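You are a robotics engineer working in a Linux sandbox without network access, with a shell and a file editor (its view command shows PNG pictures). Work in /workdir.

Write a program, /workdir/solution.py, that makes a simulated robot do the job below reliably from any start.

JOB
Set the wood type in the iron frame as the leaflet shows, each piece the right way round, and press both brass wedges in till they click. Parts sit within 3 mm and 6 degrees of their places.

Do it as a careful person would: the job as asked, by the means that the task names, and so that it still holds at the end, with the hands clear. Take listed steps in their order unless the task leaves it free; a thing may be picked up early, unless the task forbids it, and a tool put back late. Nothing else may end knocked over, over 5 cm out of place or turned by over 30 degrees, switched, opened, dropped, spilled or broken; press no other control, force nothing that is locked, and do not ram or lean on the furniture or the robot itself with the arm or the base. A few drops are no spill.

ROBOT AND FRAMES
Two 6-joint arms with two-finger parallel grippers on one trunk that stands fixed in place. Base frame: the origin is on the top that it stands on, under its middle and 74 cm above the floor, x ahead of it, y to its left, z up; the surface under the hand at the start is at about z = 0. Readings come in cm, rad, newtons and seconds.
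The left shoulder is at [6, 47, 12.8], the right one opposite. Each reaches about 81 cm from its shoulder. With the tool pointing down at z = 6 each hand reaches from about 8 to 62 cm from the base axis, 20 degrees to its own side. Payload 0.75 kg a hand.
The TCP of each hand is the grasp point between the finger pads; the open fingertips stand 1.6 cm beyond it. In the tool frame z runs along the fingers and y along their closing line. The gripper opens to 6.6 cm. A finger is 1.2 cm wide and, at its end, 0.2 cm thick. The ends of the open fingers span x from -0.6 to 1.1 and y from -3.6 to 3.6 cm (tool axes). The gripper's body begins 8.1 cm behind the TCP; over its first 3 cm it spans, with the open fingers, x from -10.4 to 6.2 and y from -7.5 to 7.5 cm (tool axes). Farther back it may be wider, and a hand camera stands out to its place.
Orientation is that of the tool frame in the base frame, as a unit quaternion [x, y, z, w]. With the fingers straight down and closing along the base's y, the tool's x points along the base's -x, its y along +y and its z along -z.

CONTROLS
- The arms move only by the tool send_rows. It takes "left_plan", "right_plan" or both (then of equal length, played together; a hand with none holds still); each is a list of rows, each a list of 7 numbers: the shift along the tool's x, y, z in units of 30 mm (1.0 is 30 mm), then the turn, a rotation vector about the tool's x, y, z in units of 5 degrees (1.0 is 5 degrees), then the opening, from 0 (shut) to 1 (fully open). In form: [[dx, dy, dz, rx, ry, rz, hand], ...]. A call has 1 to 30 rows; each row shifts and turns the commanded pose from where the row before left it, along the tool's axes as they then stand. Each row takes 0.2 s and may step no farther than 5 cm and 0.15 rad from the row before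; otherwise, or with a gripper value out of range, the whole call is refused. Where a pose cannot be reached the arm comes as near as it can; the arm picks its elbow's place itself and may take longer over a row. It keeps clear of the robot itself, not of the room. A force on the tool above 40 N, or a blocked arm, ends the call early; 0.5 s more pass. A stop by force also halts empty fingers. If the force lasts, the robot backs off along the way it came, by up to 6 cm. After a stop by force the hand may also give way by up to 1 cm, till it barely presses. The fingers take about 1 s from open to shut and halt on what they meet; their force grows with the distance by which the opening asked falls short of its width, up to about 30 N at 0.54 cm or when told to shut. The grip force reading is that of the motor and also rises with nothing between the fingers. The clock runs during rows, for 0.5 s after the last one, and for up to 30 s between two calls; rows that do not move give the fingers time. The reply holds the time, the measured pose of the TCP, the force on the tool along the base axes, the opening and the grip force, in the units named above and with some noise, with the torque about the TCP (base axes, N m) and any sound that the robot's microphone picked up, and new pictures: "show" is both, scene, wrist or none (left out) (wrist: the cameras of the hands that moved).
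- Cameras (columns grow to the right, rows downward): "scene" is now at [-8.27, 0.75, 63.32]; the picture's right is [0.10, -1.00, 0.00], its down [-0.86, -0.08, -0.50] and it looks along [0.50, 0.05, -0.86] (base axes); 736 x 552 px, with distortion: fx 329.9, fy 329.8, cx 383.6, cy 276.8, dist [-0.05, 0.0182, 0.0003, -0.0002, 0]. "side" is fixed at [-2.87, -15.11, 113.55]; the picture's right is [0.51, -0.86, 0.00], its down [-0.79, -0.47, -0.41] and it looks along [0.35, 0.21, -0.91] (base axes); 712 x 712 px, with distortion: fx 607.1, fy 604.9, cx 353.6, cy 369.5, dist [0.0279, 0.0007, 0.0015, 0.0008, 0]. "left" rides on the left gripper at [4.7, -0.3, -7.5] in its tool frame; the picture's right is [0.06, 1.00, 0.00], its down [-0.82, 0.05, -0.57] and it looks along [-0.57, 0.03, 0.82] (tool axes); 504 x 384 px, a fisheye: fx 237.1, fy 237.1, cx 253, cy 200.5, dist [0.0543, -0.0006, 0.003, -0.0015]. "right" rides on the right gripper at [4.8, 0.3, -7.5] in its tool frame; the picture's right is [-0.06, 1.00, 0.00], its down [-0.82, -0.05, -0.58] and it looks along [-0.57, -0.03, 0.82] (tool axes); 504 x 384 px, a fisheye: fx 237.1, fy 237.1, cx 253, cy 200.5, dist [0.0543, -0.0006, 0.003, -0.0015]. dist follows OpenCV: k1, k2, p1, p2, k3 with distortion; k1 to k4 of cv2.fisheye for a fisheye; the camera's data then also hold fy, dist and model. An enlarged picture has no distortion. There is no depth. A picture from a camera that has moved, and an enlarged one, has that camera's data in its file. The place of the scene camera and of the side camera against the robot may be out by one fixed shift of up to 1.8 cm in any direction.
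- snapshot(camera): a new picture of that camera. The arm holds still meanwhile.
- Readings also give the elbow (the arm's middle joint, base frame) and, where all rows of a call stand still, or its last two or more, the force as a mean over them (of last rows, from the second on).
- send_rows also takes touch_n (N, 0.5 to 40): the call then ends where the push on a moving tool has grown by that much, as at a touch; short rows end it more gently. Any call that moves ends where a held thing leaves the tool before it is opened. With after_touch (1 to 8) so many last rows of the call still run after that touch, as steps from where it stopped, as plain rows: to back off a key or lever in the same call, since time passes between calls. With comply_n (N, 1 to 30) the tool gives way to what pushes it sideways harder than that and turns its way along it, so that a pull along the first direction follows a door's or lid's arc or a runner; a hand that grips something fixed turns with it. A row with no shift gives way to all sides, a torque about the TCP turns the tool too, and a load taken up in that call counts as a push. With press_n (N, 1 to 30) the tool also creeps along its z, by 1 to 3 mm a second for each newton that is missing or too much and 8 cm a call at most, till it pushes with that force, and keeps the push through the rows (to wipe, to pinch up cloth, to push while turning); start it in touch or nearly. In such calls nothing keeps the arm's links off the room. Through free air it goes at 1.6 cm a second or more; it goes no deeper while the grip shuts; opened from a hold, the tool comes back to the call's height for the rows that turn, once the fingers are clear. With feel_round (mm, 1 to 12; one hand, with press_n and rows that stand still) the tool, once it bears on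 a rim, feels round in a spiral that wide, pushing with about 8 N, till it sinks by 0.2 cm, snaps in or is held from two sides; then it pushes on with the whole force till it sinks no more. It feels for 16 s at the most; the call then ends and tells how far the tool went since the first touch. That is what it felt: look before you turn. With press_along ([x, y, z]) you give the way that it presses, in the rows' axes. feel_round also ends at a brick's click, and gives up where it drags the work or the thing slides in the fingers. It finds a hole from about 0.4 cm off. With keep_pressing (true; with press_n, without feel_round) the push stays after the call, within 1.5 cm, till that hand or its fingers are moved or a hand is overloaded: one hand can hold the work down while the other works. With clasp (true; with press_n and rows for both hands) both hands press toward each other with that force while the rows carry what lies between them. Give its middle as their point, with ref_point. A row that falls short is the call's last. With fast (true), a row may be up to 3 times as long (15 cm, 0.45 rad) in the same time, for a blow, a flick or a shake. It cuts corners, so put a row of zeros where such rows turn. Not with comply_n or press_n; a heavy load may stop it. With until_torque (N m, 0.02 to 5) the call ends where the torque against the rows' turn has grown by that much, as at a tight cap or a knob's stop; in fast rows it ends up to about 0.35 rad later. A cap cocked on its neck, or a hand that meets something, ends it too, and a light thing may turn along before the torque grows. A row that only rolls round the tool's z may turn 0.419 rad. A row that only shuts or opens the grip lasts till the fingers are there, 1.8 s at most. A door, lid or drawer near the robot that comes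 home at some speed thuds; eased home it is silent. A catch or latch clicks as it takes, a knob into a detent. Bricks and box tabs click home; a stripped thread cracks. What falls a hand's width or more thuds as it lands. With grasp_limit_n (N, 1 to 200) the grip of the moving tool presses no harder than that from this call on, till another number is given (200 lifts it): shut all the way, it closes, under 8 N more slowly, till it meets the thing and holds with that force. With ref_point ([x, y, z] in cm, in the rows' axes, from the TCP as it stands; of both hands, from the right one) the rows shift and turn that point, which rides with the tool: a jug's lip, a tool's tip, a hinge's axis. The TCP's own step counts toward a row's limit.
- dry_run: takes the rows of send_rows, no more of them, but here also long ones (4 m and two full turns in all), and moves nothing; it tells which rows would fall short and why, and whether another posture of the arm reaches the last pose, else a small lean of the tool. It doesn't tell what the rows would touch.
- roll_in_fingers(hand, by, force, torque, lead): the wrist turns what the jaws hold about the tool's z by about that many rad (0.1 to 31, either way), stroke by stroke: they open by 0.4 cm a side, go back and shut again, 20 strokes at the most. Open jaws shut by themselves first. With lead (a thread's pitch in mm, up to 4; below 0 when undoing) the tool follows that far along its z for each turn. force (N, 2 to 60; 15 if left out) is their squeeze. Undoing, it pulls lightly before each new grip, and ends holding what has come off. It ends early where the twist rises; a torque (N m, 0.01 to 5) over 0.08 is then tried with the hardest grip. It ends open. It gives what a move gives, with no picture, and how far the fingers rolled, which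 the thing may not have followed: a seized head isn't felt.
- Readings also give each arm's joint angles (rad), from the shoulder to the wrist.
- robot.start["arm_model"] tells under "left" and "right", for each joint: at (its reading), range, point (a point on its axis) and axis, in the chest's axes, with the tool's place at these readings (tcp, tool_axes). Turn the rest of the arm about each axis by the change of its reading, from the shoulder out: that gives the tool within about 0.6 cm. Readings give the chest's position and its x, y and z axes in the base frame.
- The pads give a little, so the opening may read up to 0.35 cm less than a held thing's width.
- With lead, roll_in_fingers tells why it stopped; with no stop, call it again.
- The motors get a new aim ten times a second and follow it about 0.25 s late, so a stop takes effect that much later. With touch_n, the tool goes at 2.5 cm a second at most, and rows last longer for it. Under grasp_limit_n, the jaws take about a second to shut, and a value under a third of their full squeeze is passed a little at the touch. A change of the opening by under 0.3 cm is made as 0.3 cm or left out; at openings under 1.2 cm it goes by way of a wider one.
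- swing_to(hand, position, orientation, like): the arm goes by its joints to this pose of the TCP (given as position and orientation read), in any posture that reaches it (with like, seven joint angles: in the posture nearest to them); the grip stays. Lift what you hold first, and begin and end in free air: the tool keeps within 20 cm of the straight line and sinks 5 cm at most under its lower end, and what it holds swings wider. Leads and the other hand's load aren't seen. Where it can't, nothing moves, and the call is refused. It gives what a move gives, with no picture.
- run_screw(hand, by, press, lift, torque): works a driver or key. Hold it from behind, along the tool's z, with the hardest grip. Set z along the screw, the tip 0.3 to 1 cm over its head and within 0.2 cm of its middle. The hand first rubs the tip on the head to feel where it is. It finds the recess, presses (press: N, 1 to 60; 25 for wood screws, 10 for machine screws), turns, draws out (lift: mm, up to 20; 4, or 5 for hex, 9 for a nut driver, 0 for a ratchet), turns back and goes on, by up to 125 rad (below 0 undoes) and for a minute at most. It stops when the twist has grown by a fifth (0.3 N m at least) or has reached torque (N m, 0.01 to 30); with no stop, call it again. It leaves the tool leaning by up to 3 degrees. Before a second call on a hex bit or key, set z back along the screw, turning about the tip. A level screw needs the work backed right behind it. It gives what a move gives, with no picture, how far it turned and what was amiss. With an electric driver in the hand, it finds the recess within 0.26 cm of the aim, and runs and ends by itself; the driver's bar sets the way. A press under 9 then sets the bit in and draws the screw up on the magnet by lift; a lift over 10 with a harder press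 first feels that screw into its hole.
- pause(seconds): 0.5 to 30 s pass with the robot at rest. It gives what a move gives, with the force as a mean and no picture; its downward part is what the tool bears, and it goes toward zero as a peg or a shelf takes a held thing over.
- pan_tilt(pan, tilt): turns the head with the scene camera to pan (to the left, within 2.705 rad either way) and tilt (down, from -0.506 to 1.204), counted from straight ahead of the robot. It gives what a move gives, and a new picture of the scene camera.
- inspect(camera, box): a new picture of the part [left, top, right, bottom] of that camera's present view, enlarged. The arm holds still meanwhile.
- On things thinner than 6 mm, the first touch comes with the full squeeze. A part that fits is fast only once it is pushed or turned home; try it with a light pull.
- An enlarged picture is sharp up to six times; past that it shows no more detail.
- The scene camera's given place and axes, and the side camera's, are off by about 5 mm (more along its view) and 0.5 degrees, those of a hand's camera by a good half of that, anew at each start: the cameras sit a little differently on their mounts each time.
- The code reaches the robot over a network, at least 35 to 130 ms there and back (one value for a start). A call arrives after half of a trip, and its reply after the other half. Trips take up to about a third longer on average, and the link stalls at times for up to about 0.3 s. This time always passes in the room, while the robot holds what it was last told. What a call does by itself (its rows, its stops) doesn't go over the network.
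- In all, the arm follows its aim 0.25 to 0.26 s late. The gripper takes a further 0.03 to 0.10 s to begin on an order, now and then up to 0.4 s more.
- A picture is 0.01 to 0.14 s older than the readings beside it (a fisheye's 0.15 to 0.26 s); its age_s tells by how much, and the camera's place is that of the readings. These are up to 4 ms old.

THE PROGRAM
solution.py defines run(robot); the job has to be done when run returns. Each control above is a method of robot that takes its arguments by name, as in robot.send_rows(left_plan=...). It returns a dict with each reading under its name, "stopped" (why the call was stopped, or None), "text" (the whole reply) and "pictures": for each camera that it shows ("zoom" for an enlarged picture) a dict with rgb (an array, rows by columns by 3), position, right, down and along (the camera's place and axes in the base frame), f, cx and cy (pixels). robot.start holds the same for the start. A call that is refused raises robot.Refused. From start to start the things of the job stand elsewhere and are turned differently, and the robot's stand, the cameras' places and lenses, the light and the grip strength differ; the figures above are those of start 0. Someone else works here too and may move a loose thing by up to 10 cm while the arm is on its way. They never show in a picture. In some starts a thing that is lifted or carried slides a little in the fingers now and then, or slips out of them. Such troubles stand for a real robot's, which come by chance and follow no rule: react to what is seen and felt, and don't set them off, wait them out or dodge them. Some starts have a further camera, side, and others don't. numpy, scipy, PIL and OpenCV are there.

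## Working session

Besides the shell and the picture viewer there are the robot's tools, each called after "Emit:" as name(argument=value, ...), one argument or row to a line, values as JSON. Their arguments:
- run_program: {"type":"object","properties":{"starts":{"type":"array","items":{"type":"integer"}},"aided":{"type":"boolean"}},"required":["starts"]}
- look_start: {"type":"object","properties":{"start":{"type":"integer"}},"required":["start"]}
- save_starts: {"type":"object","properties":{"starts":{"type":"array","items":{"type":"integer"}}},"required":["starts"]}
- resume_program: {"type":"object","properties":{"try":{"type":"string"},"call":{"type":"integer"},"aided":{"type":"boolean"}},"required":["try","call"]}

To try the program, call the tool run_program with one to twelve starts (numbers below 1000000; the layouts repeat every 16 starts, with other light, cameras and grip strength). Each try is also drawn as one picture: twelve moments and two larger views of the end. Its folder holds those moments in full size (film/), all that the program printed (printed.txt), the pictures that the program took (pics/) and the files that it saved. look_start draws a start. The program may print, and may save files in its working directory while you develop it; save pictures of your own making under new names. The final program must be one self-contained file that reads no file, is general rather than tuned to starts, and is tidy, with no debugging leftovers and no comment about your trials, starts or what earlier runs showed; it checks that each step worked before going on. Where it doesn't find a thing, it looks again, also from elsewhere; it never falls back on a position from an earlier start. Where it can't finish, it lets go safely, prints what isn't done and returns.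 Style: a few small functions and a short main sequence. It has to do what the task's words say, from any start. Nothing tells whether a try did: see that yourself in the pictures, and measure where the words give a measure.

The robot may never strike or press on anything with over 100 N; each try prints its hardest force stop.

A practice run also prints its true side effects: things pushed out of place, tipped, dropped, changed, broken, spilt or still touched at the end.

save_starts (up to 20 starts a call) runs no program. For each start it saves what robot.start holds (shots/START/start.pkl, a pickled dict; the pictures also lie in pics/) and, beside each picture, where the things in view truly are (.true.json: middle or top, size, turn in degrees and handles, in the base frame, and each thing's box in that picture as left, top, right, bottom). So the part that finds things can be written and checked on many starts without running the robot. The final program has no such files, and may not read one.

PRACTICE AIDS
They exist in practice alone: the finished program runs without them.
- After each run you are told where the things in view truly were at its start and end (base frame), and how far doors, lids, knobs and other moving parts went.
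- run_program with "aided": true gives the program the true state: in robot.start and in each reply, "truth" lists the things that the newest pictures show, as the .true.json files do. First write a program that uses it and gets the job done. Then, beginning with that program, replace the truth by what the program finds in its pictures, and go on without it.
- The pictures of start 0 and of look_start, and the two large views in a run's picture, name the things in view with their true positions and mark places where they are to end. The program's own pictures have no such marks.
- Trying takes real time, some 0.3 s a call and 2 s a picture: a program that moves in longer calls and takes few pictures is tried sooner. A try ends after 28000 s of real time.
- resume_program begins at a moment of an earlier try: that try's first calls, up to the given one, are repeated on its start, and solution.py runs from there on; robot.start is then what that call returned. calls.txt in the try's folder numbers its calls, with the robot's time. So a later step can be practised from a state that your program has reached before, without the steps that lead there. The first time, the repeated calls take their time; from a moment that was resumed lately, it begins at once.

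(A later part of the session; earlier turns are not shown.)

```bash
cd /workdir && cat src/0_head.py src/a_geometry.py src/b_vision.py
```

```text
import math
from collections import namedtuple
from functools import lru_cache
from itertools import combinations, islice, product

import cv2
import numpy as np
from scipy.optimize import least_squares
from scipy.spatial import ConvexHull
from scipy.spatial.transform import Rotation

TABLE, STONE, IRON, WOOD, DARK_WOOD, BLUE_INK, RED_INK, BRASS, GLARE, UNKNOWN = range(10)
COLOURS = np.array([(105, 135, 148), (190, 185, 178), (58, 58, 60), (175, 135, 85), (100, 66, 46),
                    (52, 50, 75), (190, 52, 55), (150, 110, 25), (250, 240, 180), (45, 45, 45)], float)
# ---------------------------------------------------------------- poses and solids

def rot(axis, angle):
    c, s = math.cos(angle), math.sin(angle)
    if axis == 'x':
        return np.array([[1, 0, 0], [0, c, -s], [0, s, c]])
    if axis == 'y':
        return np.array([[c, 0, s], [0, 1, 0], [-s, 0, c]])
    return np.array([[c, -s, 0], [s, c, 0], [0, 0, 1]])


def pose(position=(0, 0, 0), turn=np.eye(3)):
    T = np.eye(4)
    T[:3, :3], T[:3, 3] = turn, position
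    return T


def flat(x, y, z, yaw=0.0):
    return pose((x, y, z), rot('z', yaw))


def raised(T, height):
    return pose((0, 0, height)) @ T


def inv(T):
    return pose(-T[:3, :3].T @ T[:3, 3], T[:3, :3].T)


def apply(T, points):
    return np.asarray(points, float) @ T[:3, :3].T + T[:3, 3]


def twist(v):
    """The pose of a shift (cm) and a rotation vector (rad)."""
    return pose(v[:3], Rotation.from_rotvec(v[3:]).as_matrix())


def untwist(T):
    return np.r_[T[:3, 3], Rotation.from_matrix(T[:3, :3]).as_rotvec()]


def yaw_of(T):
    return np.arctan2(T[1, 0], T[0, 0])


def wrap(angle, period=2 * np.pi):
    return (angle + period / 2) % period - period / 2


def unit(v):
    return v / np.maximum(np.linalg.norm(v, axis=-1, keepdims=True), 1e-9)


class Solid:
    """A convex solid of one material: its corners, face planes and edges."""

    def __init__(self, corners, material):
        self.corners, self.material = np.array(corners, float), material
        planes = np.unique(ConvexHull(self.corners).equations.round(6), axis=0)
        self.normals, self.offsets = planes[:, :3], planes[:, 3]
        on = np.abs(self.corners @ self.normals.T + self.offsets) < 1e-4
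        self.edges = [(self.corners[i], self.corners[j]) for i, j in combinations(range(len(on)), 2)
                      if (on[i] & on[j]).sum() >= 2]

    def hit(self, origin, rays):
        """How far each ray goes till it enters (inf if it misses), and through which face."""
        speed = rays @ self.normals.T
        t = -(self.normals @ origin + self.offsets) / np.where(np.abs(speed) < 1e-12, 1e-12, speed)
        entries = np.where(speed < 0, t, -np.inf)
        enter, leave = entries.max(1), np.where(speed >= 0, t, np.inf).min(1)
        return np.where((enter < leave) & (enter > 0), enter, np.inf), entries.argmax(1)


def prism(outline, z0, z1, material):
    return Solid([(x, y, z) for z in (z0, z1) for x, y in outline], material)


def oblong(x0, x1, y0, y1):
    return [(x0, y0), (x1, y0), (x1, y1), (x0, y1)]


def box(x0, x1, y0, y1, z0, z1, material):
    return prism(oblong(x0, x1, y0, y1), z0, z1, material)


class Shape:
    """A rigid thing made of convex solids, with points spread along their edges."""

    def __init__(self, solids, spacing=0.25):
        self.solids = solids
        self.corners = np.vstack([s.corners for s in solids])
        points, tangents = [], []
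        for a, b in (edge for s in solids for edge in s.edges):
            n = int(round(np.linalg.norm(b - a) / spacing))
            points += [a + (b - a) * (i + 0.5) / n for i in range(n)]
            tangents += [unit(b - a)] * n
        self.points, self.tangents = np.array(points), np.array(tangents)
        self.middle = (self.corners.min(0) + self.corners.max(0)) / 2
        self.radius = np.linalg.norm(self.corners - self.middle, axis=1).max()


def cast(bodies, rays):
    """For unit rays from the origin: depth, material and face normal of the first (shape, pose) hit."""
    depth, material, normal = np.full(len(rays), np.inf), np.full(len(rays), TABLE), np.zeros((len(rays), 3))
    for shape, T in bodies:
        middle = apply(T, shape.middle)
        near = np.flatnonzero(middle @ middle - (rays @ middle) ** 2 <= shape.radius ** 2)
        origin, local = inv(T)[:3, 3], rays[near] @ T[:3, :3]
        for solid in shape.solids if len(near) else ():
            t, face = solid.hit(origin, local)
            first = t < depth[near]
            k = near[first]
            depth[k], material[k], normal[k] = t[first], solid.material, solid.normals[face[first]] @ T[:3, :3].T
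    return depth, material, normal
# ---------------------------------------------------------------- pictures and edge fits

FISHEYE_RIM = 1.15


def tone(rgb):
    """Colours on a scale on which a colour cast or a shadow only adds a constant."""
    return np.log(np.asarray(rgb, np.float32) + 12)


class View:
    """A picture with its lens; `pose` is the camera's place as the robot reports it."""

    def __init__(self, picture):
        self.rgb = picture['rgb']
        self.tones = cv2.GaussianBlur(tone(self.rgb), (0, 0), 0.7)
        axes = np.column_stack([picture['right'], picture['down'], picture['along']])
        self.pose = pose(picture['position'], Rotation.from_matrix(axes).as_matrix())
        self.focal = np.array([picture['f'], picture.get('fy', picture['f'])])
        self.centre = np.array([picture['cx'], picture['cy']])
        self.fisheye = picture.get('model') == 'fisheye'
        self.dist = np.array(picture.get('dist', np.zeros(5)), float)
        self.size = np.array(self.rgb.shape[1::-1])

    def project(self, points):
        """Pixels of points given in the camera's axes."""
        xy, z, k = points[..., :2], points[..., 2:], self.dist
        if self.fisheye:
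            a = np.minimum(np.arctan2(np.linalg.norm(xy, axis=-1, keepdims=True), z), 1.7)
            xy = unit(xy) * a * np.polyval([k[3], k[2], k[1], k[0], 1], a * a)
        else:
            xy = xy / np.maximum(z, 1e-3)
            r2 = (xy * xy).sum(-1, keepdims=True)
            p = np.array([k[3], k[2]])
            xy = xy * (np.polyval([k[4], k[1], k[0], 1], np.minimum(r2, 4)) + 2 * (xy @ p)[..., None]) + r2 * p
        return xy * self.focal + self.centre

    def rays(self, pixels):
        """Unit rays, in the camera's axes, through pixels."""
        K = np.array([[self.focal[0], 0, self.centre[0]], [0, self.focal[1], self.centre[1]], [0, 0, 1]])
        undistort = cv2.fisheye.undistortPoints if self.fisheye else cv2.undistortPoints
        xy = undistort(np.array(pixels, float).reshape(-1, 1, 2), K, self.dist).reshape(-1, 2)
        return unit(np.c_[xy, np.ones(len(xy))])

    def shows(self, pixels, margin=3):
        inside = ((pixels > margin) & (pixels < self.size - 1 - margin)).all(-1)
        if self.fisheye:
            inside &= np.linalg.norm((pixels - self.centre) / self.focal, axis=-1) < FISHEYE_RIM
        return inside

    def box_round(self, points, smallest):
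        """A part of the picture, of its own proportions, that holds points given in the camera's axes."""
        pixels = self.project(points)
        half = self.size * np.clip((np.ptp(pixels, axis=0) / self.size).max(), smallest, 1) / 2
        middle = np.clip((pixels.min(0) + pixels.max(0)) / 2, half, self.size - half)
        return [int(edge) for edge in np.r_[middle - half, middle + half]]

    def sample(self, pixels, image=None):
        """The tones at a 2-d array of pixels."""
        pixels = np.clip(pixels, -1e4, 1e4).astype(np.float32)
        return cv2.remap(self.tones if image is None else image, pixels[..., 0], pixels[..., 1],
                         cv2.INTER_LINEAR, borderMode=cv2.BORDER_REPLICATE)


class Edges:
    """The edge points of a shape at pose T (camera axes) that a view should show, with the colour step at each."""

    def __init__(self, view, shape, T, others=(), gap=2.0, creases=False):
        bodies = [(shape, T), *others]
        points = apply(T, shape.points)
        pixels = view.project(points)
        along = view.project(points + 0.01 * shape.tangents @ T[:3, :3].T) - pixels
        keep = np.flatnonzero(view.shows(pixels) & (points[:, 2] > 0.5))
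        distance = np.linalg.norm(points[keep], axis=1)
        keep = keep[cast(bodies, unit(points[keep]))[0] > distance - 0.02]
        rays = unit(points[keep])
        across = unit(np.cross(rays, shape.tangents[keep] @ T[:3, :3].T)) * gap / view.focal[0]
        normals = unit(along[keep] @ np.array([[0, 1], [-1, 0]]))
        normals *= np.sign(((view.project(rays + across) - pixels[keep]) * normals).sum(1))[:, None]
        (depth0, before, face0), (depth1, after, face1) = (cast(bodies, unit(rays + k * across)) for k in (-1, 1))
        crease = (before == after) & ((face0 * face1).sum(1) < 0.97) & (before != TABLE) & creases
        good = ((before != after) | crease) & (before != UNKNOWN) & (after != UNKNOWN)
        step = tone(COLOURS)[after] - tone(COLOURS)[before]
        step = np.where(crease[:, None], 1.0, step - 0.5 * step.mean(1, keepdims=True))
        self.index = keep[good]
        self.view, self.points, self.pixels = view, shape.points[keep[good]], pixels[keep[good]]
        self.normals, self.steps, self.creases = normals[good], unit(step[good]), crease[good]
        self.outward = (np.where(depth0 < depth1, 1.0, -1.0) * ~crease)[good]

    def slopes(self, reach, pixels=None):
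        """The slope of the expected colour step at each whole pixel along each point's normal."""
        pixels = self.pixels if pixels is None else pixels
        line = pixels[:, None] + np.arange(-reach - 1, reach + 2)[:, None] * self.normals[:, None]
        side = (self.normals @ np.array([[0, 1], [-1, 0]]))[:, None]
        tones = sum(self.view.sample(line + k * side) for k in (-1.2, 0, 1.2)) / 3
        slope = np.einsum('nkc,nc->nk', tones[:, 2:] - tones[:, :-2], self.steps) / 2
        return np.where(self.creases[:, None], np.abs(slope), slope)

    def find(self, reach):
        """The offset of the likeliest edge within reach of each point, and how much to trust it."""
        slope = self.slopes(reach + 4)
        soft = np.maximum(slope[:, :-6] + slope[:, 6:], 0) / 2  # a shadow's edge slopes as much beside its middle
        slope = slope[:, 3:-3]
        left, mid, right = slope[:, :-2], slope[:, 1:-1], slope[:, 2:]
        offsets = np.arange(-reach, reach + 1)
        merit = np.where((mid >= left) & (mid > right), mid - soft[:, 1:-1], 0) / (1 + (offsets / reach) ** 2)
        n, k = np.arange(len(merit)), merit.argmax(1)
        bend = np.minimum(left[n, k] - 2 * mid[n, k] + right[n, k], -1e-9)
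        fraction = np.clip(0.5 * (left[n, k] - right[n, k]) / bend, -0.5, 0.5)
        return offsets[k] + fraction, np.clip((merit[n, k] - 0.012) / 0.04, 0, 1)

    def scores(self, poses, blur):
        """For each pose of the shape, how well the blurred picture slopes across its edges."""
        image = cv2.GaussianBlur(self.view.tones, (0, 0), blur)
        pick = slice(None, None, 1 + len(self.points) // 250)
        pixels = self.view.project(np.einsum('kij,nj->kni', poses[:, :3, :3], self.points[pick]) + poses[:, None, :3, 3])
        half = self.normals[pick] * blur
        step = self.view.sample(pixels + half, image) - self.view.sample(pixels - half, image)
        step = np.clip(np.einsum('knc,nc->kn', step, self.steps[pick]), -0.1, 0.35)
        return (step * self.view.shows(pixels)).mean(1)


class Fit:
    """A shape's pose in the camera's axes, refined from T on its edges.

    `spread` is how far the pose may be off T (cm and rad, in the shape's axes); `share` is the part of the
    edge points that were found where the pose puts them, and `merit` counts the creases as well.
    Shadows and glare make a thing look a little larger or smaller, so that is a seventh unknown."""

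    def __init__(self, view, shape, T, spread, others=(), reaches=(10, 6, 4, 2, 2)):
        prior, start = np.diag(1 / np.r_[spread, 0.7] ** 2), T
        self.share, self.count, self.merit, self.information = 0.0, 0, 0.0, np.zeros((6, 6))
        for reach in reaches:
            edges = Edges(view, shape, T, others, creases=reach <= 4)
            if len(edges.points) < 12:
                self.share, self.count, self.merit = 0.0, 0, 0.0
                break
            offsets, trust = edges.find(reach)
            trust = trust * np.where(edges.creases, 0.4, 1.0)
            J = np.column_stack([((view.project(apply(T @ twist(d), edges.points)) - edges.pixels)
                                  * edges.normals).sum(1) for d in np.eye(6) * 1e-4]) / 1e-4
            J, so_far, step = np.c_[J, edges.outward], np.r_[untwist(inv(start) @ T), 0], np.zeros(7)
            for scale in np.geomspace(reach, max(0.7, reach / 5), 8):
                weights = trust / (1 + ((J @ step - offsets) / scale) ** 2) ** 2
                weights *= 100 / max(100, weights.sum())
                information = J.T @ (J * weights[:, None])
                step = np.linalg.solve(information + prior, J.T @ (weights * offsets) - prior @ so_far)
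            T, self.information = T @ twist(step[:6]), information[:6, :6]
            found = (np.abs(J @ step - offsets) < 1.0) & (trust > 0.2)
            self.count = int(found[~edges.creases].sum())
            self.share, self.merit = self.count / max(1, (~edges.creases).sum()), found.mean()
        self.pose = T


def search(view, shape, T, angle, spread, others=(), tries=3):
    """Fit a shape when the camera may point up to `angle` (rad) off."""
    edges = Edges(view, shape, T, others)
    if len(edges.points) < 12:
        return Fit(view, shape, T, spread, others, reaches=())
    blur = max(2.0, angle * view.focal[0] / 12)
    grid = np.linspace(-angle, angle, 17)
    turns = np.array(list(product(grid, grid, np.linspace(-angle, angle, 5) * 0.5)))
    poses = np.tile(np.eye(4), (len(turns), 1, 1))
    poses[:, :3, :3] = Rotation.from_rotvec(turns).as_matrix()
    poses = poses @ T
    scores, fits = edges.scores(poses, blur), []
    for _ in range(tries):
        best = scores.argmax()
        fits.append(Fit(view, shape, poses[best], spread, others, reaches=(int(4 * blur), 8, 6, 4, 2, 2)))
        if fits[-1].share > 0.75:
            break
        scores[np.abs(turns - turns[best]).max(1) < angle / 3] = -1
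    return max(fits, key=lambda fit: fit.count)
```

```bash
cd /workdir && cat src/c_things.py src/d_arm.py
```

```text
# ---------------------------------------------------------------- the frame, the pieces and the hand

# Frame axes: x to the right, y away from the robot, z up from the stone; the origin is the opening's middle.
HALF_X, HALF_Y, WALL, STONE_TOP, NOTCH = 10.77, 5.265, 1.4, 2.0, 1.03
NEAR_NOTCH, RIGHT_NOTCH = (-2.58, 2.58), (-1.95, 1.56)
BODY, TYPE_HEIGHT = 2.04, 2.3


def frame_shape():
    left, right, near, far = -HALF_X - 1.56, HALF_X + 2.2, -HALF_Y - 2.2, HALF_Y + 1.58
    iron = [(left, right, HALF_Y, far), (left, -HALF_X, near, far),
            (left, right, near, -HALF_Y - NOTCH), (HALF_X + NOTCH, right, near, far),
            (left, NEAR_NOTCH[0], near, -HALF_Y), (NEAR_NOTCH[1], right, near, -HALF_Y),
            (HALF_X, right, near, RIGHT_NOTCH[0]), (HALF_X, right, RIGHT_NOTCH[1], far)]
    stone = box(left - 2.39, right + 1.72, near - 1.78, far + 1.78, -STONE_TOP, 0, STONE)
    return Shape([stone] + [box(*bar, 0, WALL, IRON) for bar in iron], 0.37)


def glyph_outlines():
    """The faces of the type as convex outlines, seen from above with their heads towards +y."""
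    def mirrored(outline, sx, sy):
        return [(sx * x, sy * y) for x, y in outline]

    def polar(radius, degrees):
        return radius * np.sin(np.radians(degrees)), radius * np.cos(np.radians(degrees))

    outer = [(-1, .73), (-.8, 1.42), (-.47, 1.73), (0, 1.85), (.47, 1.73), (.82, 1.4), (1, .8), (.82, .22),
             (.57, -.06), (.13, -.27)]
    inner = [(-.5, .57), (-.33, 1.07), (-.19, 1.2), (0, 1.25), (.2, 1.19), (.35, 1.02), (.41, .78), (.3, .5),
             (.17, .41), (-.13, .27)]
    bow = [outer[i:i + 2] + inner[i:i + 2] for i in range(9)]
    leg = [(-.33, 1.85), (.27, 1.85), (-.82, -1.85), (-1.35, -1.85), (-1.35, -1.55)]
    lobe = [(0, .4), (.1, .57), (.32, .7), (.6, .7), (.85, .55), (.95, .25), (.8, -.1), (0, -.93)]
    return {
        'star': [[(0, 0), polar(.53, a - 36), polar(1.16, a), polar(.53, a + 36)] for a in range(0, 360, 72)],
        'S': bow + [mirrored(part, -1, -1) for part in bow],
        'K': [oblong(.66, 1.25, -1.85, 1.85), [(-1.26, 1.85), (-.6, 1.85), (.66, .37), (.66, -.57), (-1.26, 1.75)],
              [(-.1, .33), (.32, -.19), (-.66, -1.85), (-1.26, -1.85), (-1.26, -1.72)]],
        'N': [oblong(-1.2, -.6, -1.85, 1.85), oblong(.6, 1.2, -1.85, 1.85),
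              [(.6, 1.67), (.6, .48), (-.6, -1.67), (-.6, -.48)]],
        'A': [leg, mirrored(leg, -1, 1), oblong(-.7, .7, -1.17, -.58)],
        'H': [oblong(-1.15, -.56, -1.85, 1.85), oblong(.56, 1.15, -1.85, 1.85), oblong(-.6, .6, -.3, .3)],
        'T': [oblong(-1.05, 1.05, 1.26, 1.85), oblong(-.3, .3, -1.85, 1.3)],
        'heart': [lobe, mirrored(lobe, -1, 1)],
        'diamonds': [[(x - .76, 0), (x, .5), (x + .76, 0), (x, -.5)] for x in np.arange(-6, 7) * 1.605]}


class Piece:
    """A loose part, with axes that start at its middle.

    `goal` is its place in the frame, `seat` where the hand lets go of it there, and `pose` where it now is."""

    def __init__(self, name, kind, solids, x, y, yaw=0.0, symmetric=True, short_by=(0, 0, 0)):
        self.name, self.kind, self.symmetric = name, kind, symmetric
        corners = np.vstack([solid.corners for solid in solids])
        self.size = np.ptp(corners, axis=0)
        self.shape = Shape([Solid(s.corners - (0, 0, self.size[2] / 2), s.material) for s in solids], 0.131)
        self.cover = Shape([Solid(list(product(*zip(-self.size / 2 - 0.1, self.size / 2 + 0.1))), UNKNOWN)], 1)
        self.hull = np.array(list(product(*(np.linspace(-a / 2, a / 2, 2 + int(a / 1.5)) for a in self.size))))
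        self.goal = flat(x, y, self.size[2] / 2, yaw)
        self.seat = pose(short_by) @ self.goal
        self.pose, self.placed = None, False


def type_solids(width, length, outlines, ink):
    body = box(-width / 2, width / 2, -length / 2, length / 2, 0, BODY, WOOD)
    return [body] + [prism(outline, BODY, TYPE_HEIGHT, ink) for outline in outlines]


def wedge_solids(length):
    section = [(side * y, z) for side in (-1, 1) for y, z in ((0.4, 0), (0.9, 0.92), (0.9, 2.2))]
    return [Solid([(x, y, z) for x in (-length / 2, length / 2) for y, z in section], BRASS)]


def leaflet_pieces():
    """All pieces, in the order and at the places that the leaflet gives."""
    glyphs, stick = glyph_outlines(), [box(-10.7, 10.7, -1.05, 1.05, 0, 1.4, DARK_WOOD)]
    pieces = [Piece('diamond strip', 'strip', type_solids(21.4, 1.25, glyphs['diamonds'], RED_INK), 0, 4.62),
              Piece('far stick', 'stick', stick, 0, 2.95, short_by=(0, -1.7, 0)),
              Piece('near stick', 'stick', stick, 0, -3.35, short_by=(0, -0.85, 0))]
    x = -HALF_X
    for name, width in dict(star=2.5, S=2.3, K=2.8, N=2.72, A=3.02, H=2.62, T=2.4, heart=2.22).items():
        solids = type_solids(width, 4.2, glyphs[name], BLUE_INK if len(name) == 1 else RED_INK)
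        pieces.append(Piece(name + ' block', 'block', solids, x + 0.01 + width / 2, -0.2,
                            symmetric=name in ('S', 'N', 'H'), short_by=(0, -0.42, 0.25)))
        x += 0.01 + width
    return pieces + [Piece('long wedge', 'wedge', wedge_solids(5.0), 0, -5.35, short_by=(0, 0, 0.6)),
                     Piece('short wedge', 'wedge', wedge_solids(3.4), 10.87, -0.2, np.pi / 2, short_by=(0, 0, 0.6))]


# The hand's axes are the tool's, moved to the middle between the fingertips.
TIP = pose((0.5, 0, 1.6))
FULL_WIDTH = 6.6
FINGERTIP = [(-0.5, 0.5, 0, 0.16, 0), (-1.625, 1.07, 0.3, 1.52, -3)]
FINGER_COVER = [[(-0.62, 0.62, -0.1, 0.3, 0.05), (-3.6, 2.1, 0.65, 4.0, -8)],
                [(-1, 2.2, 0.85, 4.4, -5), (-3.6, 2.6, 0.65, 9, -8.5)]]
HAND_BOXES = [(-4.3, 3.3, -7.5, 7.5, -14.6, -9.7), (-11.2, -4.3, -3, 3, -16.5, -9.7),
              (3.3, 5.8, -1.4, 1.4, -11, -8.3), (-4, 3, -3.5, 3.5, -24.5, -14.6)]


def finger_pair(sections, width, material):
    """Two solids through sections (x from, x to, out from, out to, z), where `out` counts from the pad."""
    return [Solid([(x, side * (width / 2 + y), z) for x0, x1, y0, y1, z in sections for x, y in oblong(x0, x1, y0, y1)],
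                  material) for side in (-1, 1)]


def fingertips(width):
    shape = Shape(finger_pair(FINGERTIP, width, IRON), 0.073)
    shown = shape.points[:, 2] > -2.7
    shape.points, shape.tangents = shape.points[shown], shape.tangents[shown]
    return shape


@lru_cache(maxsize=None)
def finger_cover(width):
    """All that the fingers may hide from the hand's camera."""
    return Shape([solid for sections in FINGER_COVER for solid in finger_pair(sections, width, UNKNOWN)], 5)


@lru_cache(maxsize=None)
def hand_points(width):
    """Points on the fingers and, second, on the rest of the hand, for checking clearances."""
    low, high = np.array(FINGERTIP)
    sections = [low + (high - low) * t for t in (0, 0.15, 0.3, 0.5, 0.75, 1, 1.5, 2, 2.6)]
    fingers = [(x, side * (width / 2 + y), z) for x0, x1, y0, y1, z in sections
               for x in np.linspace(x0, x1, 3) for y in (y0, y1) for side in (-1, 1)]
    body = [point for x0, x1, y0, y1, z0, z1 in HAND_BOXES
            for point in product(*(np.linspace(a, b, 2 + int((b - a) / 4)) for a, b in ((x0, x1), (y0, y1), (z0, z1))))]
    return np.array(fingers), np.array(body)


FRAME = frame_shape()
# ---------------------------------------------------------------- one arm

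UPPER_ARM, FOREARM, HAND, BEND = math.hypot(5.955, 30), 30.0, 19.97, math.atan2(5.955, 30)
LOWEST = np.array([-2.0, -1.7, 0.45, -2.0, 0.3, -2.95])
HIGHEST = np.array([2.0, 1.15, 2.9, 2.0, 2.12, 2.95])
SLACK = np.array([4.5, 1.5, 2.5, 2.5, 2.5, 4]) / 1000  # a joint sticks, and is left alone, within this of its aim
ERROR_SPREAD = np.r_[[0.05] * 6, [1.0] * 3, [0.015] * 3, [0.1] * 3, [0.004] * 3]
DOWN = np.diag([-1.0, 1, -1])


class Trouble(Exception):
    """A step did not work out; it may be tried again."""


class Arm:
    """An arm with soft joints. Poses are those of the hand's axes, as they truly stand in the room.

    `errors` holds the joints' offsets, the base's shift and the hand's, as learnt from views of the frame."""

    def __init__(self, robot, side):
        self.robot, self.side = robot, side
        self.shoulder = np.array([6, 47 if side == 'left' else -47, 12.8])
        self.sightings, self.bias = [], np.zeros((6, 2))
        self.set_errors(np.zeros(18))
        self.take(robot.start)
        self.given_mount = inv(self.read_pose) @ View(robot.start['pictures'][side]).pose
        self.mount = inv(TIP) @ self.given_mount
        self.opening, self.held, self.hold, self.parked = FULL_WIDTH, None, None, False
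        self.command, self.aim, self.way, self.driven = None, self.joints, np.ones(6), np.zeros(6, bool)

    def take(self, reply):
        turn = Rotation.from_quat(reply[self.side + '_orientation']).as_matrix()
        self.read_pose = pose(reply[self.side + '_position'], turn)
        self.joints = self.solve(self.read_pose)
        self.width, self.force = reply[self.side + '_width'], np.array(reply[self.side + '_force'])
        return reply

    def tool(self, q):
        """The TCP's pose as the motors would read it."""
        waist = rot('z', q[0])
        forearm = waist @ rot('y', q[1] + q[2])
        turn = forearm @ rot('z', q[3]) @ rot('y', q[4]) @ rot('z', q[5])
        return pose(self.elbow(q) + FOREARM * forearm[:, 2] + HAND * turn[:, 2], turn)

    def elbow(self, q):
        out, up = math.sin(q[1] + BEND), math.cos(q[1] + BEND)
        return self.shoulder + UPPER_ARM * np.array([out * math.cos(q[0]), out * math.sin(q[0]), up])

    def solve(self, T):
        """The joints, elbow up, that `tool` turns into T; stretched out where T is too far."""
        x, y, z = T[:3, 3] - HAND * T[:3, 2] - self.shoulder
        cosine = (x * x + y * y + z * z - UPPER_ARM ** 2 - FOREARM ** 2) / (2 * UPPER_ARM * FOREARM)
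        bend = math.acos(min(1, max(-1, cosine)))
        lift = math.atan2(math.hypot(x, y), z) - math.atan2(FOREARM * math.sin(bend), UPPER_ARM + FOREARM * cosine)
        M = (rot('z', math.atan2(y, x)) @ rot('y', lift + bend)).T @ T[:3, :3]
        return np.array([math.atan2(y, x), lift - BEND, bend + BEND, math.atan2(M[1, 2], M[0, 2]),
                         math.acos(min(1, max(-1, M[2, 2]))), math.atan2(M[2, 1], -M[2, 0])])

    def set_errors(self, errors):
        self.errors, self.base, self.tip = errors, twist(errors[6:12]), TIP @ twist(errors[12:])

    def hand(self, q):
        return self.base @ self.tool(q + self.errors[:6]) @ self.tip

    def joints_for(self, T):
        return self.solve(inv(self.base) @ T @ inv(self.tip)) - self.errors[:6]

    def reaches(self, q):
        return bool(((q > LOWEST) & (q < HIGHEST)).all())

    @property
    def pose(self):
        return self.hand(self.joints)

    def line(self, start, end, step):
        """Joints along a straight, eased move, at most `step` cm apart."""
        A, B = self.tool(start), self.tool(end)
        turned = np.abs(end - start)
        length = max(np.linalg.norm(B[:3, 3] - A[:3, 3]) / step, (turned[0] + turned[3:].sum()) / min(0.09, step / 15))
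        path = []
        for t in (1 - np.cos(np.linspace(0, np.pi, 2 + int(1.6 * length))[1:])) / 2:
            T = A + (B - A) * t
            T[:3, 2] = unit(T[:3, 2])
            path.append(np.r_[self.solve(T)[:5], start[5] + (end[5] - start[5]) * t])
        return path

    def lag(self, q):
        """How far each joint rests from its command after moving the way it last did."""
        forearm = math.sin(q[1] + q[2])
        load = (UPPER_ARM * math.sin(q[1] + BEND) + 18 * forearm) / 40
        sag = np.array([0, 2 + 17 * load, 10 * forearm, 0, 0, 0])
        friction = np.array([2.8, 3.5 + 12 * abs(load), 2 + 7.5 * abs(forearm), 3.7, 3.7, 3.7])
        return (sag - self.way * friction) / 1000 + self.bias[range(6), (self.way > 0).astype(int)]

    def steer(self, path, wrist_only):
        """Commands that make the joints follow a path; the wrist makes up for large joints that stay stuck."""
        stuck = ((np.abs(np.array(path) - self.joints).max(0) < SLACK) | wrist_only) & (np.arange(6) < 3)
        commands, command, at = [], self.command, self.joints
        self.driven = np.zeros(6, bool)
        for q in path:
            wanted, q = self.hand(q)[:2, 3], np.where(stuck, self.joints, q)
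            got = self.hand(q)[:2, 3]
            J = np.column_stack([self.hand(q + d)[:2, 3] - got for d in 1e-4 * np.eye(6)[3:5]]) / 1e-4
            q[3:5] += np.linalg.solve(J.T @ J + 10 * np.eye(2), J.T @ (wanted - got))
            moves = (np.abs(q - at) > SLACK) | (self.driven & ((q - at) * self.way > 0))
            self.way, at = np.where(moves, np.sign(q - at), self.way), np.where(moves, q, at)
            self.driven |= moves
            command = np.where(self.driven, at - self.lag(at), command)
            commands.append(command)
        self.expected = at
        return commands

    def follow(self, path, wrist_only=False, **options):
        """Send the rows for a path of joints, and return the last reply."""
        if self.command is None:
            self.anchor()
        commands = self.steer(path, wrist_only)
        poses = [self.tool(q) for q in [self.command] + commands]
        units = np.r_[[3.0] * 3, [np.radians(5)] * 3]
        rows = [[*(untwist(inv(A) @ B) / units), self.opening / FULL_WIDTH] for A, B in zip(poses, poses[1:])]
        self.command, self.aim, self.parked = commands[-1], path[-1], False
        for first in range(0, len(rows), 30):
            reply = self.send(rows[first:first + 30], **options)
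        return reply

    def send(self, rows, **options):
        reply = self.take(self.robot.send_rows(**{self.side + '_plan': rows}, show='none', **options))
        if reply['stopped']:
            self.command, self.aim = None, self.joints
            raise Trouble(f"the {self.side} arm was stopped: {reply['stopped']}")
        return reply

    def anchor(self):
        """Rows count from the commanded pose, so give the arm a command that is known."""
        self.command = self.joints - self.lag(self.joints)
        T = self.tool(self.command)
        self.take(self.robot.swing_to(hand=self.side, position=list(T[:3, 3]),
                                      orientation=list(Rotation.from_matrix(T[:3, :3]).as_quat())))

    def glide(self, *poses, step=0.6, **options):
        """Go straight through poses, whatever is touched on the way."""
        path = [self.aim]
        for q in map(self.joints_for, poses):
            q[5] = path[-1][5] + wrap(q[5] - path[-1][5])
            path += self.line(path[-1], q, step)
        return self.follow(path[1:], **options)

    def settle(self):
        """In free air, correct till the hand is where it was sent; small misses are left to the wrist."""
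        for _ in range(4):
            missed = np.where(self.driven, self.joints - self.expected, 0)
            side = range(6), (self.way > 0).astype(int)
            self.bias[side] = np.clip(self.bias[side] + 0.5 * missed, -0.008, 0.008)
            self.driven[:] = False
            trace('settle', self.side, self.miss(), missed * 1000)  #D
            aside, high = np.linalg.norm(self.miss()[:2]), abs(self.miss()[2])
            if aside < 0.1 and high < 0.22:
                break
            self.follow([self.aim] * 2, wrist_only=aside < 0.3 and high < 0.22)

    def miss(self):
        """How far the fingertips are from where they were sent."""
        return self.pose[:3, 3] - self.hand(self.aim)[:3, 3]

    def set_fingers(self, opening):
        self.opening = float(np.clip(opening, 0, FULL_WIDTH))
        return self.send([[0] * 6 + [self.opening / FULL_WIDTH]] * 3)

    def look(self, box=None):
        """A view from the hand, and the joints from which it was taken."""
        reply = self.robot.inspect(camera=self.side, box=box) if box else self.robot.snapshot(camera=self.side)
        view = View(reply['pictures']['zoom' if box else self.side])
        return view, self.solve(view.pose @ inv(self.given_mount))

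    def learn(self, joints, fit, frame):
        """Add a sighting of the frame, and fit `errors` to all sightings."""
        X = inv(fit.pose) @ inv(self.mount)
        lever = np.kron(np.eye(2), X[:3, :3])
        lever[:3, 3:] = np.cross(X[:3, 3], X[:3, :3].T).T
        spread = np.linalg.inv(0.3 * fit.information + 1e-3 * np.eye(6))
        spread += lever @ np.diag([0.05] * 3 + [0.003] * 3) ** 2 @ lever.T
        self.sightings.append((joints, inv(fit.pose) @ inv(self.mount), np.linalg.inv(np.linalg.cholesky(spread))))

        def misfit(errors):
            self.set_errors(errors)
            return np.concatenate([weights @ untwist(seen @ inv(self.hand(q)) @ frame)
                                   for q, seen, weights in self.sightings] + [errors / ERROR_SPREAD])

        self.set_errors(least_squares(misfit, self.errors, loss='soft_l1', f_scale=2, x_scale=ERROR_SPREAD, max_nfev=8).x)
```

```bash
cd /workdir && cat src/e_finding.py src/f_bench.py
```

```text
# ---------------------------------------------------------------- finding things on the table

# Typical looks of the materials against the mat: red over green, green over blue, and brightness.
LOOKS = {TABLE: [(0, 0, 0), (0.02, 0.01, -0.7)], STONE: [(0.18, 0.1, 0.35)], IRON: [(0.16, 0.04, -0.7)],
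         WOOD: [(0.28, 0.28, -0.7), (0.35, 0.37, -0.2), (0.41, 0.47, 0), (0.33, 0.36, 0.4)],
         DARK_WOOD: [(0.33, 0.17, -0.85), (0.42, 0.25, -0.65), (0.49, 0.33, -0.45)],
         BLUE_INK: [(0.15, -0.16, -0.67)], RED_INK: [(1.2, 0.03, -0.4), (0.8, 0.12, -0.3)],
         BRASS: [(0.27, 0.8, -0.7), (0.43, 1.07, -0.4), (0.3, 0.65, 0.5)],
         GLARE: [(0.18, 0.32, 0.2), (0.12, 0.23, 0.35), (0.15, 0.3, 0.65)]}
# What it counts when a material (row) is expected and another (column) is seen.
AGREEMENT = np.array([[0, 0, 0, 0, 0, 0, 0, 0, 0],
                      [-1, 1, -0.5, 0, 0, 0, 0, 0, 0.3],
                      [-1, -1, 1, 0, 0, 0.5, 0, 0, -1],
                      [-1, -0.7, -0.6, 1, 0.6, -0.4, -0.4, -0.2, 1],
                      [-1, -1, -0.6, 0.3, 1, -0.5, -0.5, -0.5, -0.5],
                      [-1, -1, 0, -0.4, -0.2, 1, -0.5, -0.5, -0.5],
                      [-1, -1, -1, -0.4, -0.2, -0.5, 1, -0.5, -0.5],
                      [-1, -0.1, -0.6, 0, -0.5, -0.5, -0.5, 1, 0.9]], np.float32)
UPRIGHT = np.eye(3)
ON_SIDE = [rot('x', np.pi / 2), rot('x', -np.pi / 2)]
ON_FLANK = [rot('y', np.pi / 2), rot('y', -np.pi / 2)]
UPSIDE_DOWN = rot('x', np.pi)
USUAL_RESTS = dict(block=[UPRIGHT], strip=[UPRIGHT], stick=[UPRIGHT], wedge=[ON_SIDE[0], UPRIGHT])
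OTHER_RESTS = dict(block=[*ON_SIDE, *ON_FLANK, UPSIDE_DOWN], strip=[ON_SIDE[0], UPSIDE_DOWN], stick=[ON_SIDE[0]],
                   wedge=[ON_FLANK[0], UPSIDE_DOWN])


def hues(tones):
    return np.stack([tones[..., 0] - tones[..., 1], tones[..., 1] - tones[..., 2], tones.mean(-1)], -1)


def material_chances(view, pixels):
    """For a 2-d array of pixels, the chance of each material."""
    every = hues(view.tones[::4, ::4]).reshape(-1, 3)
    warmth = every[:, 0] + every[:, 1]
    mat = np.median(every[warmth < np.percentile(warmth, 8) + 0.05], axis=0)
    seen = hues(view.sample(pixels)) - mat
    distances = np.stack([np.min([np.linalg.norm((seen - look) * (1, 1, 0.13), axis=-1) for look in LOOKS[m]], 0)
                          for m in range(UNKNOWN)], -1)
    chances = np.exp((distances.min(-1, keepdims=True) - distances) / 0.02)
    return chances / chances.sum(-1, keepdims=True)


def resting(piece, rest, x, y, yaw, floor=0.0):
    return pose((x, y, floor + np.abs(rest[2]) @ piece.size / 2), rot('z', yaw) @ rest)


def rest_spread(T, slide, lift, tilt, turn):
    """A `spread` for Fit of a thing that lies flat at pose T."""
    up = np.abs(T[2, :3]).round()
    return np.r_[slide + (lift - slide) * up, tilt + (turn - tilt) * up]


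def levelled(T):
    """T turned the least so that one of its axes is plumb."""
    up = np.where(np.abs(T[2, :3]) == np.abs(T[2, :3]).max(), np.sign(T[2, :3]), 0)
    return pose(T[:3, 3], Rotation.from_rotvec(np.cross(T[:3, :3] @ up, (0, 0, 1))).as_matrix() @ T[:3, :3])


def fit_resting(view, camera, piece, T, others=(), either_way=False):
    """Refine the pose T of a piece that lies flat, if asked for also turned half round."""
    poses = [T]
    if either_way and not (piece.symmetric and abs(T[2, 2]) > 0.5):
        poses.append(pose(T[:3, 3], rot('z', np.pi) @ T[:3, :3]))
    spread = rest_spread(T, 0.5, 0.15, 0.003, 0.1)
    fits = [Fit(view, piece.shape, inv(camera) @ P, spread, others, reaches=(12, 8, 6, 4, 2, 2)) for P in poses]
    best = max(fits, key=lambda fit: fit.merit)
    keep('merits', piece.name, [fit.merit for fit in fits], best.share)  #D
    return levelled(camera @ best.pose), best


class Chart:
    """What a view shows of the table between two corners, laid out flat at `scale` cells a centimetre."""

    def __init__(self, view, camera, low, high, scale, hiding=(), level=1.0):
        self.eye, self.low, self.scale, self.level = camera[:3, 3], np.array(low, float), scale, level
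        xs, ys = (np.arange(a, b, 1 / scale) for a, b in zip(low, high))
        self.places = np.stack(np.meshgrid(xs, ys, [level]), -1)[:, :, 0]
        points = apply(inv(camera), self.places)
        pixels = view.project(points)
        self.seen = view.shows(pixels, 1) & (points[..., 2] > 0)
        if hiding:
            self.seen &= np.isinf(cast(hiding, unit(points.reshape(-1, 3)))[0]).reshape(self.seen.shape)
        self.chances = (material_chances(view, pixels) * self.seen[..., None]).astype(np.float32)

    def outlines(self, shape, T):
        """The outline in cells, and the material, of each solid in the order in which to paint them."""
        from_above = apply(inv(T), self.eye)[2] > shape.middle[2]
        for solid in shape.solids if from_above else shape.solids[::-1]:
            way = apply(T, solid.corners) - self.eye
            places = self.eye[:2] + way[:, :2] * (self.level - self.eye[2]) / np.minimum(way[:, 2:], -0.5)
            yield cv2.convexHull(((places - self.low) * self.scale * 16).astype(np.int32))[:, 0], solid.material

    def paint(self, shape, T):
        """A picture of the shape's materials, and the cell of its corner."""
        outlines = list(self.outlines(shape, T))
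        corners = np.vstack([outline for outline, _ in outlines]) // 16
        corner, size = corners.min(0), np.ptp(corners, axis=0) + 2
        picture = np.zeros(size[::-1] * 3, np.uint8)
        for outline, material in outlines:
            cv2.fillConvexPoly(picture, (outline - 16 * corner) * 3 + 16, material, shift=4)
        return picture[1::3, 1::3], corner

    def erase(self, shape, T):
        """Forget what a known thing covers."""
        covered = np.zeros(self.seen.shape, np.uint8)
        for outline, _ in self.outlines(shape, T):
            cv2.fillConvexPoly(covered, outline, 1, shift=4)
        self.chances[cv2.dilate(covered, np.ones((3, 3))) > 0] = np.arange(UNKNOWN) == TABLE

    def match(self, shape, poses):
        """Slide the shape over the chart in each pose; the best area of agreement, its share of the shape, the pose."""
        gains, best = self.chances @ AGREEMENT.T, (0.0, 0.0, poses[0])
        for T in poses:
            picture, corner = self.paint(shape, T)
            if (np.array(picture.shape) > self.seen.shape).any():
                continue
            total = sum(cv2.matchTemplate(np.ascontiguousarray(gains[..., m]), (picture == m).astype(np.float32), cv2.TM_CCORR)
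                        for m in {solid.material for solid in shape.solids})
            _, gain, _, at = cv2.minMaxLoc(total)
            if gain / self.scale ** 2 > best[0]:
                moved = pose((*((at - corner) / self.scale), 0)) @ T
                best = gain / self.scale ** 2, gain / np.count_nonzero(picture), moved
        return best

    def match_piece(self, piece, rests, floor=0.0):
        """`match` for a piece at any turn, done once more near the best find."""
        x, y = self.places.mean((0, 1))[:2]
        step = np.radians(3 if piece.size[0] > 10 else 12)
        poses = [resting(piece, rest, x, y, yaw, floor) for rest in rests
                 for yaw in np.arange(0, np.pi if piece.symmetric and abs(rest[2, 2]) > 0.5 else 2 * np.pi, step)]
        T = self.match(piece.shape, poses)[2]
        return self.match(piece.shape, [pose(T[:3, 3], rot('z', a * step) @ T[:3, :3]) for a in np.linspace(-0.5, 0.5, 5)])

    def coloured_area(self):
        return self.chances[..., WOOD:].sum() / self.scale ** 2

    def blobs(self):
        """The corners of each patch that has the colours of pieces, and how much of its rim is mat."""
        coloured = (self.chances[..., WOOD:].sum(-1) > 0.5).astype(np.uint8)
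        count, labels = cv2.connectedComponents(cv2.morphologyEx(coloured, cv2.MORPH_CLOSE, np.ones((3, 3))))
        for patch in (labels == k for k in range(1, count)):
            rim = (cv2.dilate(patch.astype(np.uint8), np.ones((7, 7))) > 0) & ~patch
            if 3 < patch.sum() / self.scale ** 2 < 250 and self.seen[rim].all():
                places = self.places[patch][:, :2]
                yield places.min(0), places.max(0), self.chances[rim][:, TABLE].mean()
# ---------------------------------------------------------------- the table and what stands on it

PANS, HEAD_TILT = (0.0, 0.6, -0.6), 1.0
MAP_LOW, MAP_HIGH, MAP_SCALE = (-10, -85), (85, 85), 3
CARD_SLOPE, CARD_HEIGHT, CLUTTER_HEIGHT = 3.0, 28.0, 2.5
FRAME_BOXES = np.array([(solid.corners.min(0), solid.corners.max(0)) for solid in FRAME.solids])


class Bench:
    """All that is known of the table: the frame's pose, the pieces, and the heights of what is in the way."""

    def __init__(self, robot):
        self.robot, self.pieces = robot, leaflet_pieces()
        self.arms = [Arm(robot, side) for side in ('left', 'right')]
        self.frame, self.heights, self.mat, self.done = None, None, None, set()

    def bodies(self, camera, but=None, frame=False):
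        """What the known pieces may hide, and the frame if asked for, as (shape, pose) in a camera's axes."""
        known = [(p.cover, p.pose) for p in self.pieces if p.pose is not None and p is not but]
        return [(shape, inv(camera) @ T) for shape, T in known + [(FRAME, self.frame)] * frame]

    def on_stone(self, point, margin=0.0):
        low, high = FRAME_BOXES[0]
        xy = apply(inv(self.frame), (*point[:2], 0))[:2]
        return bool(((xy > low[:2] - margin) & (xy < high[:2] + margin)).all())

    def scene_view(self, pan):
        """A view from the head, and the camera's pose as the frame in it tells."""
        view = View(self.robot.pan_tilt(pan=pan, tilt=HEAD_TILT)['pictures']['scene'])
        frame = self.frame
        if frame is None:
            turns = [flat(35, 0, STONE_TOP, yaw) for yaw in np.radians(np.arange(-135, -44, 3))]
            frame = Chart(view, view.pose, (5, -60), (70, 60), 2, level=STONE_TOP).match(FRAME, turns)[2]
        fit = search(view, FRAME, inv(view.pose) @ frame, 0.03, [1.5, 1.5, 1.5, 0.015, 0.015, 0.03], self.bodies(view.pose))
        trace('scene', pan, fit.share)  #D
        if fit.share < 0.5:
            return view, view.pose
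        if self.frame is None:
            seen = view.pose @ fit.pose
            self.frame = flat(*seen[:2, 3], STONE_TOP, yaw_of(seen))
        return view, self.frame @ inv(fit.pose)

    def zoom(self, view, camera, low, high):
        corners = [(x, y, z) for x in (low[0], high[0]) for y in (low[1], high[1]) for z in (0, 3)]
        box = view.box_round(apply(inv(camera), corners), 0.2)
        return View(self.robot.inspect(camera='scene', box=box)['pictures']['zoom'])

    def map_table(self):
        """Find the frame, and map the cards, which lean back from their feet, and the other clutter."""
        for pan in PANS + PANS[:1]:
            view, camera = self.scene_view(pan)
            if self.frame is not None and pan == 0:
                break
        if self.frame is None:
            raise Trouble('the iron frame was not found')
        chart = Chart(view, camera, MAP_LOW, MAP_HIGH, MAP_SCALE)
        chart.erase(FRAME, self.frame)

        def broad(cells, size):
            return cv2.morphologyEx(cells.astype(np.uint8), cv2.MORPH_OPEN, np.ones((int(size * MAP_SCALE) | 1,) * 2)) > 0

        mat = chart.chances[..., TABLE] > 0.5
        clutter = broad(chart.seen & ~mat, 6.5)
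        cards = clutter & broad(chart.chances[..., STONE] > 0.5, 1.5) & (chart.places[..., 0] > 30)
        behind = np.cumsum(np.maximum.accumulate(cards, axis=1), axis=1) / MAP_SCALE
        self.heights = np.maximum(np.minimum(behind * CARD_SLOPE, CARD_HEIGHT), clutter * CLUTTER_HEIGHT)
        places = chart.places[broad(mat, 3)][:, :2]
        self.mat = places.min(0), places.max(0)

    def survey(self):
        """Find all pieces that are neither set nor held, from as many sides as it takes."""
        missing = [p for p in self.pieces if not p.placed and all(arm.held is not p for arm in self.arms)]
        for piece in missing:
            piece.pose = None
        close_ups = []
        for pan in PANS:
            view, camera = self.scene_view(pan)
            chart = self.unexplained(Chart(view, camera, MAP_LOW, MAP_HIGH, MAP_SCALE))
            for low, high, on_mat in sorted(chart.blobs(), key=lambda blob: -blob[2]):
                middle = (low + high) / 2
                known = any(p.pose is not None and np.linalg.norm(p.pose[:2, 3] - middle) < 1.2 for p in missing)
                on_table = (middle > self.mat[0] + 1).all() and (middle < self.mat[1] - 1).all()
                if missing and on_table and not known and (on_mat > 0.25 or self.on_stone(middle)):
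                    close = self.zoom(view, camera, low - 2.5, high + 2.5)
                    close_ups.append((close, camera, low - 2.5, high + 2.5))
                    self.recognise(*close_ups[-1], [USUAL_RESTS], 0.68)
                if not self.missing():
                    return
        for needed, close_up in product((0.58, 0.4), close_ups):
            self.recognise(*close_up, [USUAL_RESTS, OTHER_RESTS], needed)

    def missing(self):
        return [p for p in self.pieces if p.pose is None and all(arm.held is not p for arm in self.arms)]

    def unexplained(self, chart):
        for piece in self.pieces:
            if piece.pose is not None:
                chart.erase(piece.shape, piece.pose)
        return chart

    def recognise(self, view, camera, low, high, rests, needed):
        """Give a pose to each missing piece that an enlarged view shows between two corners."""
        chart = self.unexplained(Chart(view, camera, low, high, 7))
        floor = STONE_TOP * self.on_stone((low + high) / 2)
        while self.missing() and chart.coloured_area() > 4:
            fitting = [p for p in self.missing() if p.size[0] < 10 or max(high - low) > 18]
            for group in ([p for p in fitting if p.size[0] > 10], [p for p in fitting if p.size[0] < 10]):
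                finds = [(*chart.match_piece(p, [r for table in rests for r in table[p.kind]], floor), p) for p in group]
                finds.sort(key=lambda find: -find[0])
                trace('match', [(p.name, round(area, 1), round(share, 2)) for area, share, _, p in finds[:2]])  #D
                if finds and finds[0][1] > needed:
                    break
            else:
                return
            _, _, T, piece = finds[0]
            piece.pose = fit_resting(view, camera, piece, T, self.bodies(camera, frame=True), either_way=True)[0]
            piece.pose[2, 3] = T[2, 3]
            chart.erase(piece.shape, piece.pose)

    def obstacles(self, but=None):
        """The frame's bars and the pieces as boxes: the inverse of each pose, and half of each size."""
        boxes = [(self.frame @ pose((low + high) / 2), (high - low) / 2) for low, high in FRAME_BOXES]
        boxes += [(p.pose, p.size / 2) for p in self.pieces if p.pose is not None and p is not but]
        return np.array([inv(T) for T, _ in boxes]), np.array([half for _, half in boxes])

    def clearance(self, points, obstacles):
        """The least distance of points from the table and the boxes on it."""
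        low = points[points[:, 2] < 8]
        if not len(low):
            return 3.0
        local = np.einsum('kij,nj->kni', obstacles[0][:, :3, :3], low) + obstacles[0][:, None, :3, 3]
        return min(low[:, 2].min(), (np.abs(local) - obstacles[1][:, None]).max(-1).min())

    def in_the_open(self, points):
        """Whether points keep off the cards, the clutter, the sides of the table and the robot's trunk and bases."""
        cells = np.clip((points[:, :2] - MAP_LOW) * MAP_SCALE, 0, np.array(self.heights.shape[::-1]) - 1).astype(int)
        z, heights = points[:, 2], self.heights[cells[:, 1], cells[:, 0]]
        from_trunk = np.hypot(points[:, 0], points[:, 1])
        from_base = np.hypot(points[:, 0] - 6, np.abs(points[:, 1]) - 47)
        return not (((heights > 0) & (z < heights + 0.5)) | (points[:, 1] < self.mat[0][1]) | (points[:, 1] > self.mat[1][1] + 5)
                    | (from_trunk < np.where(z < 4, 5.5, 4)) | ((from_base < 8.5) & (z < 16))).any()

    def allows(self, arm, q, opening, obstacles, finger_gap=0.12, load=None):
        """Whether the arm may stand at these joints; `load` holds points of a carried piece, in the hand's axes."""
        if not arm.reaches(q):
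            return False
        T = arm.hand(q)
        fingers, body = (apply(T, points) for points in hand_points(round(opening, 1)))
        if load is not None:
            fingers = np.vstack([fingers, apply(T, load)])
        forearm = np.linspace(apply(T, (0, 0, -HAND)), arm.elbow(q), 6)
        return (self.in_the_open(np.vstack([fingers, body, forearm - (0, 0, 4)])) and np.hypot(*forearm[:, :2].T).min() > 9
                and self.clearance(fingers, obstacles) > finger_gap and self.clearance(body, obstacles) > 0.8)
```

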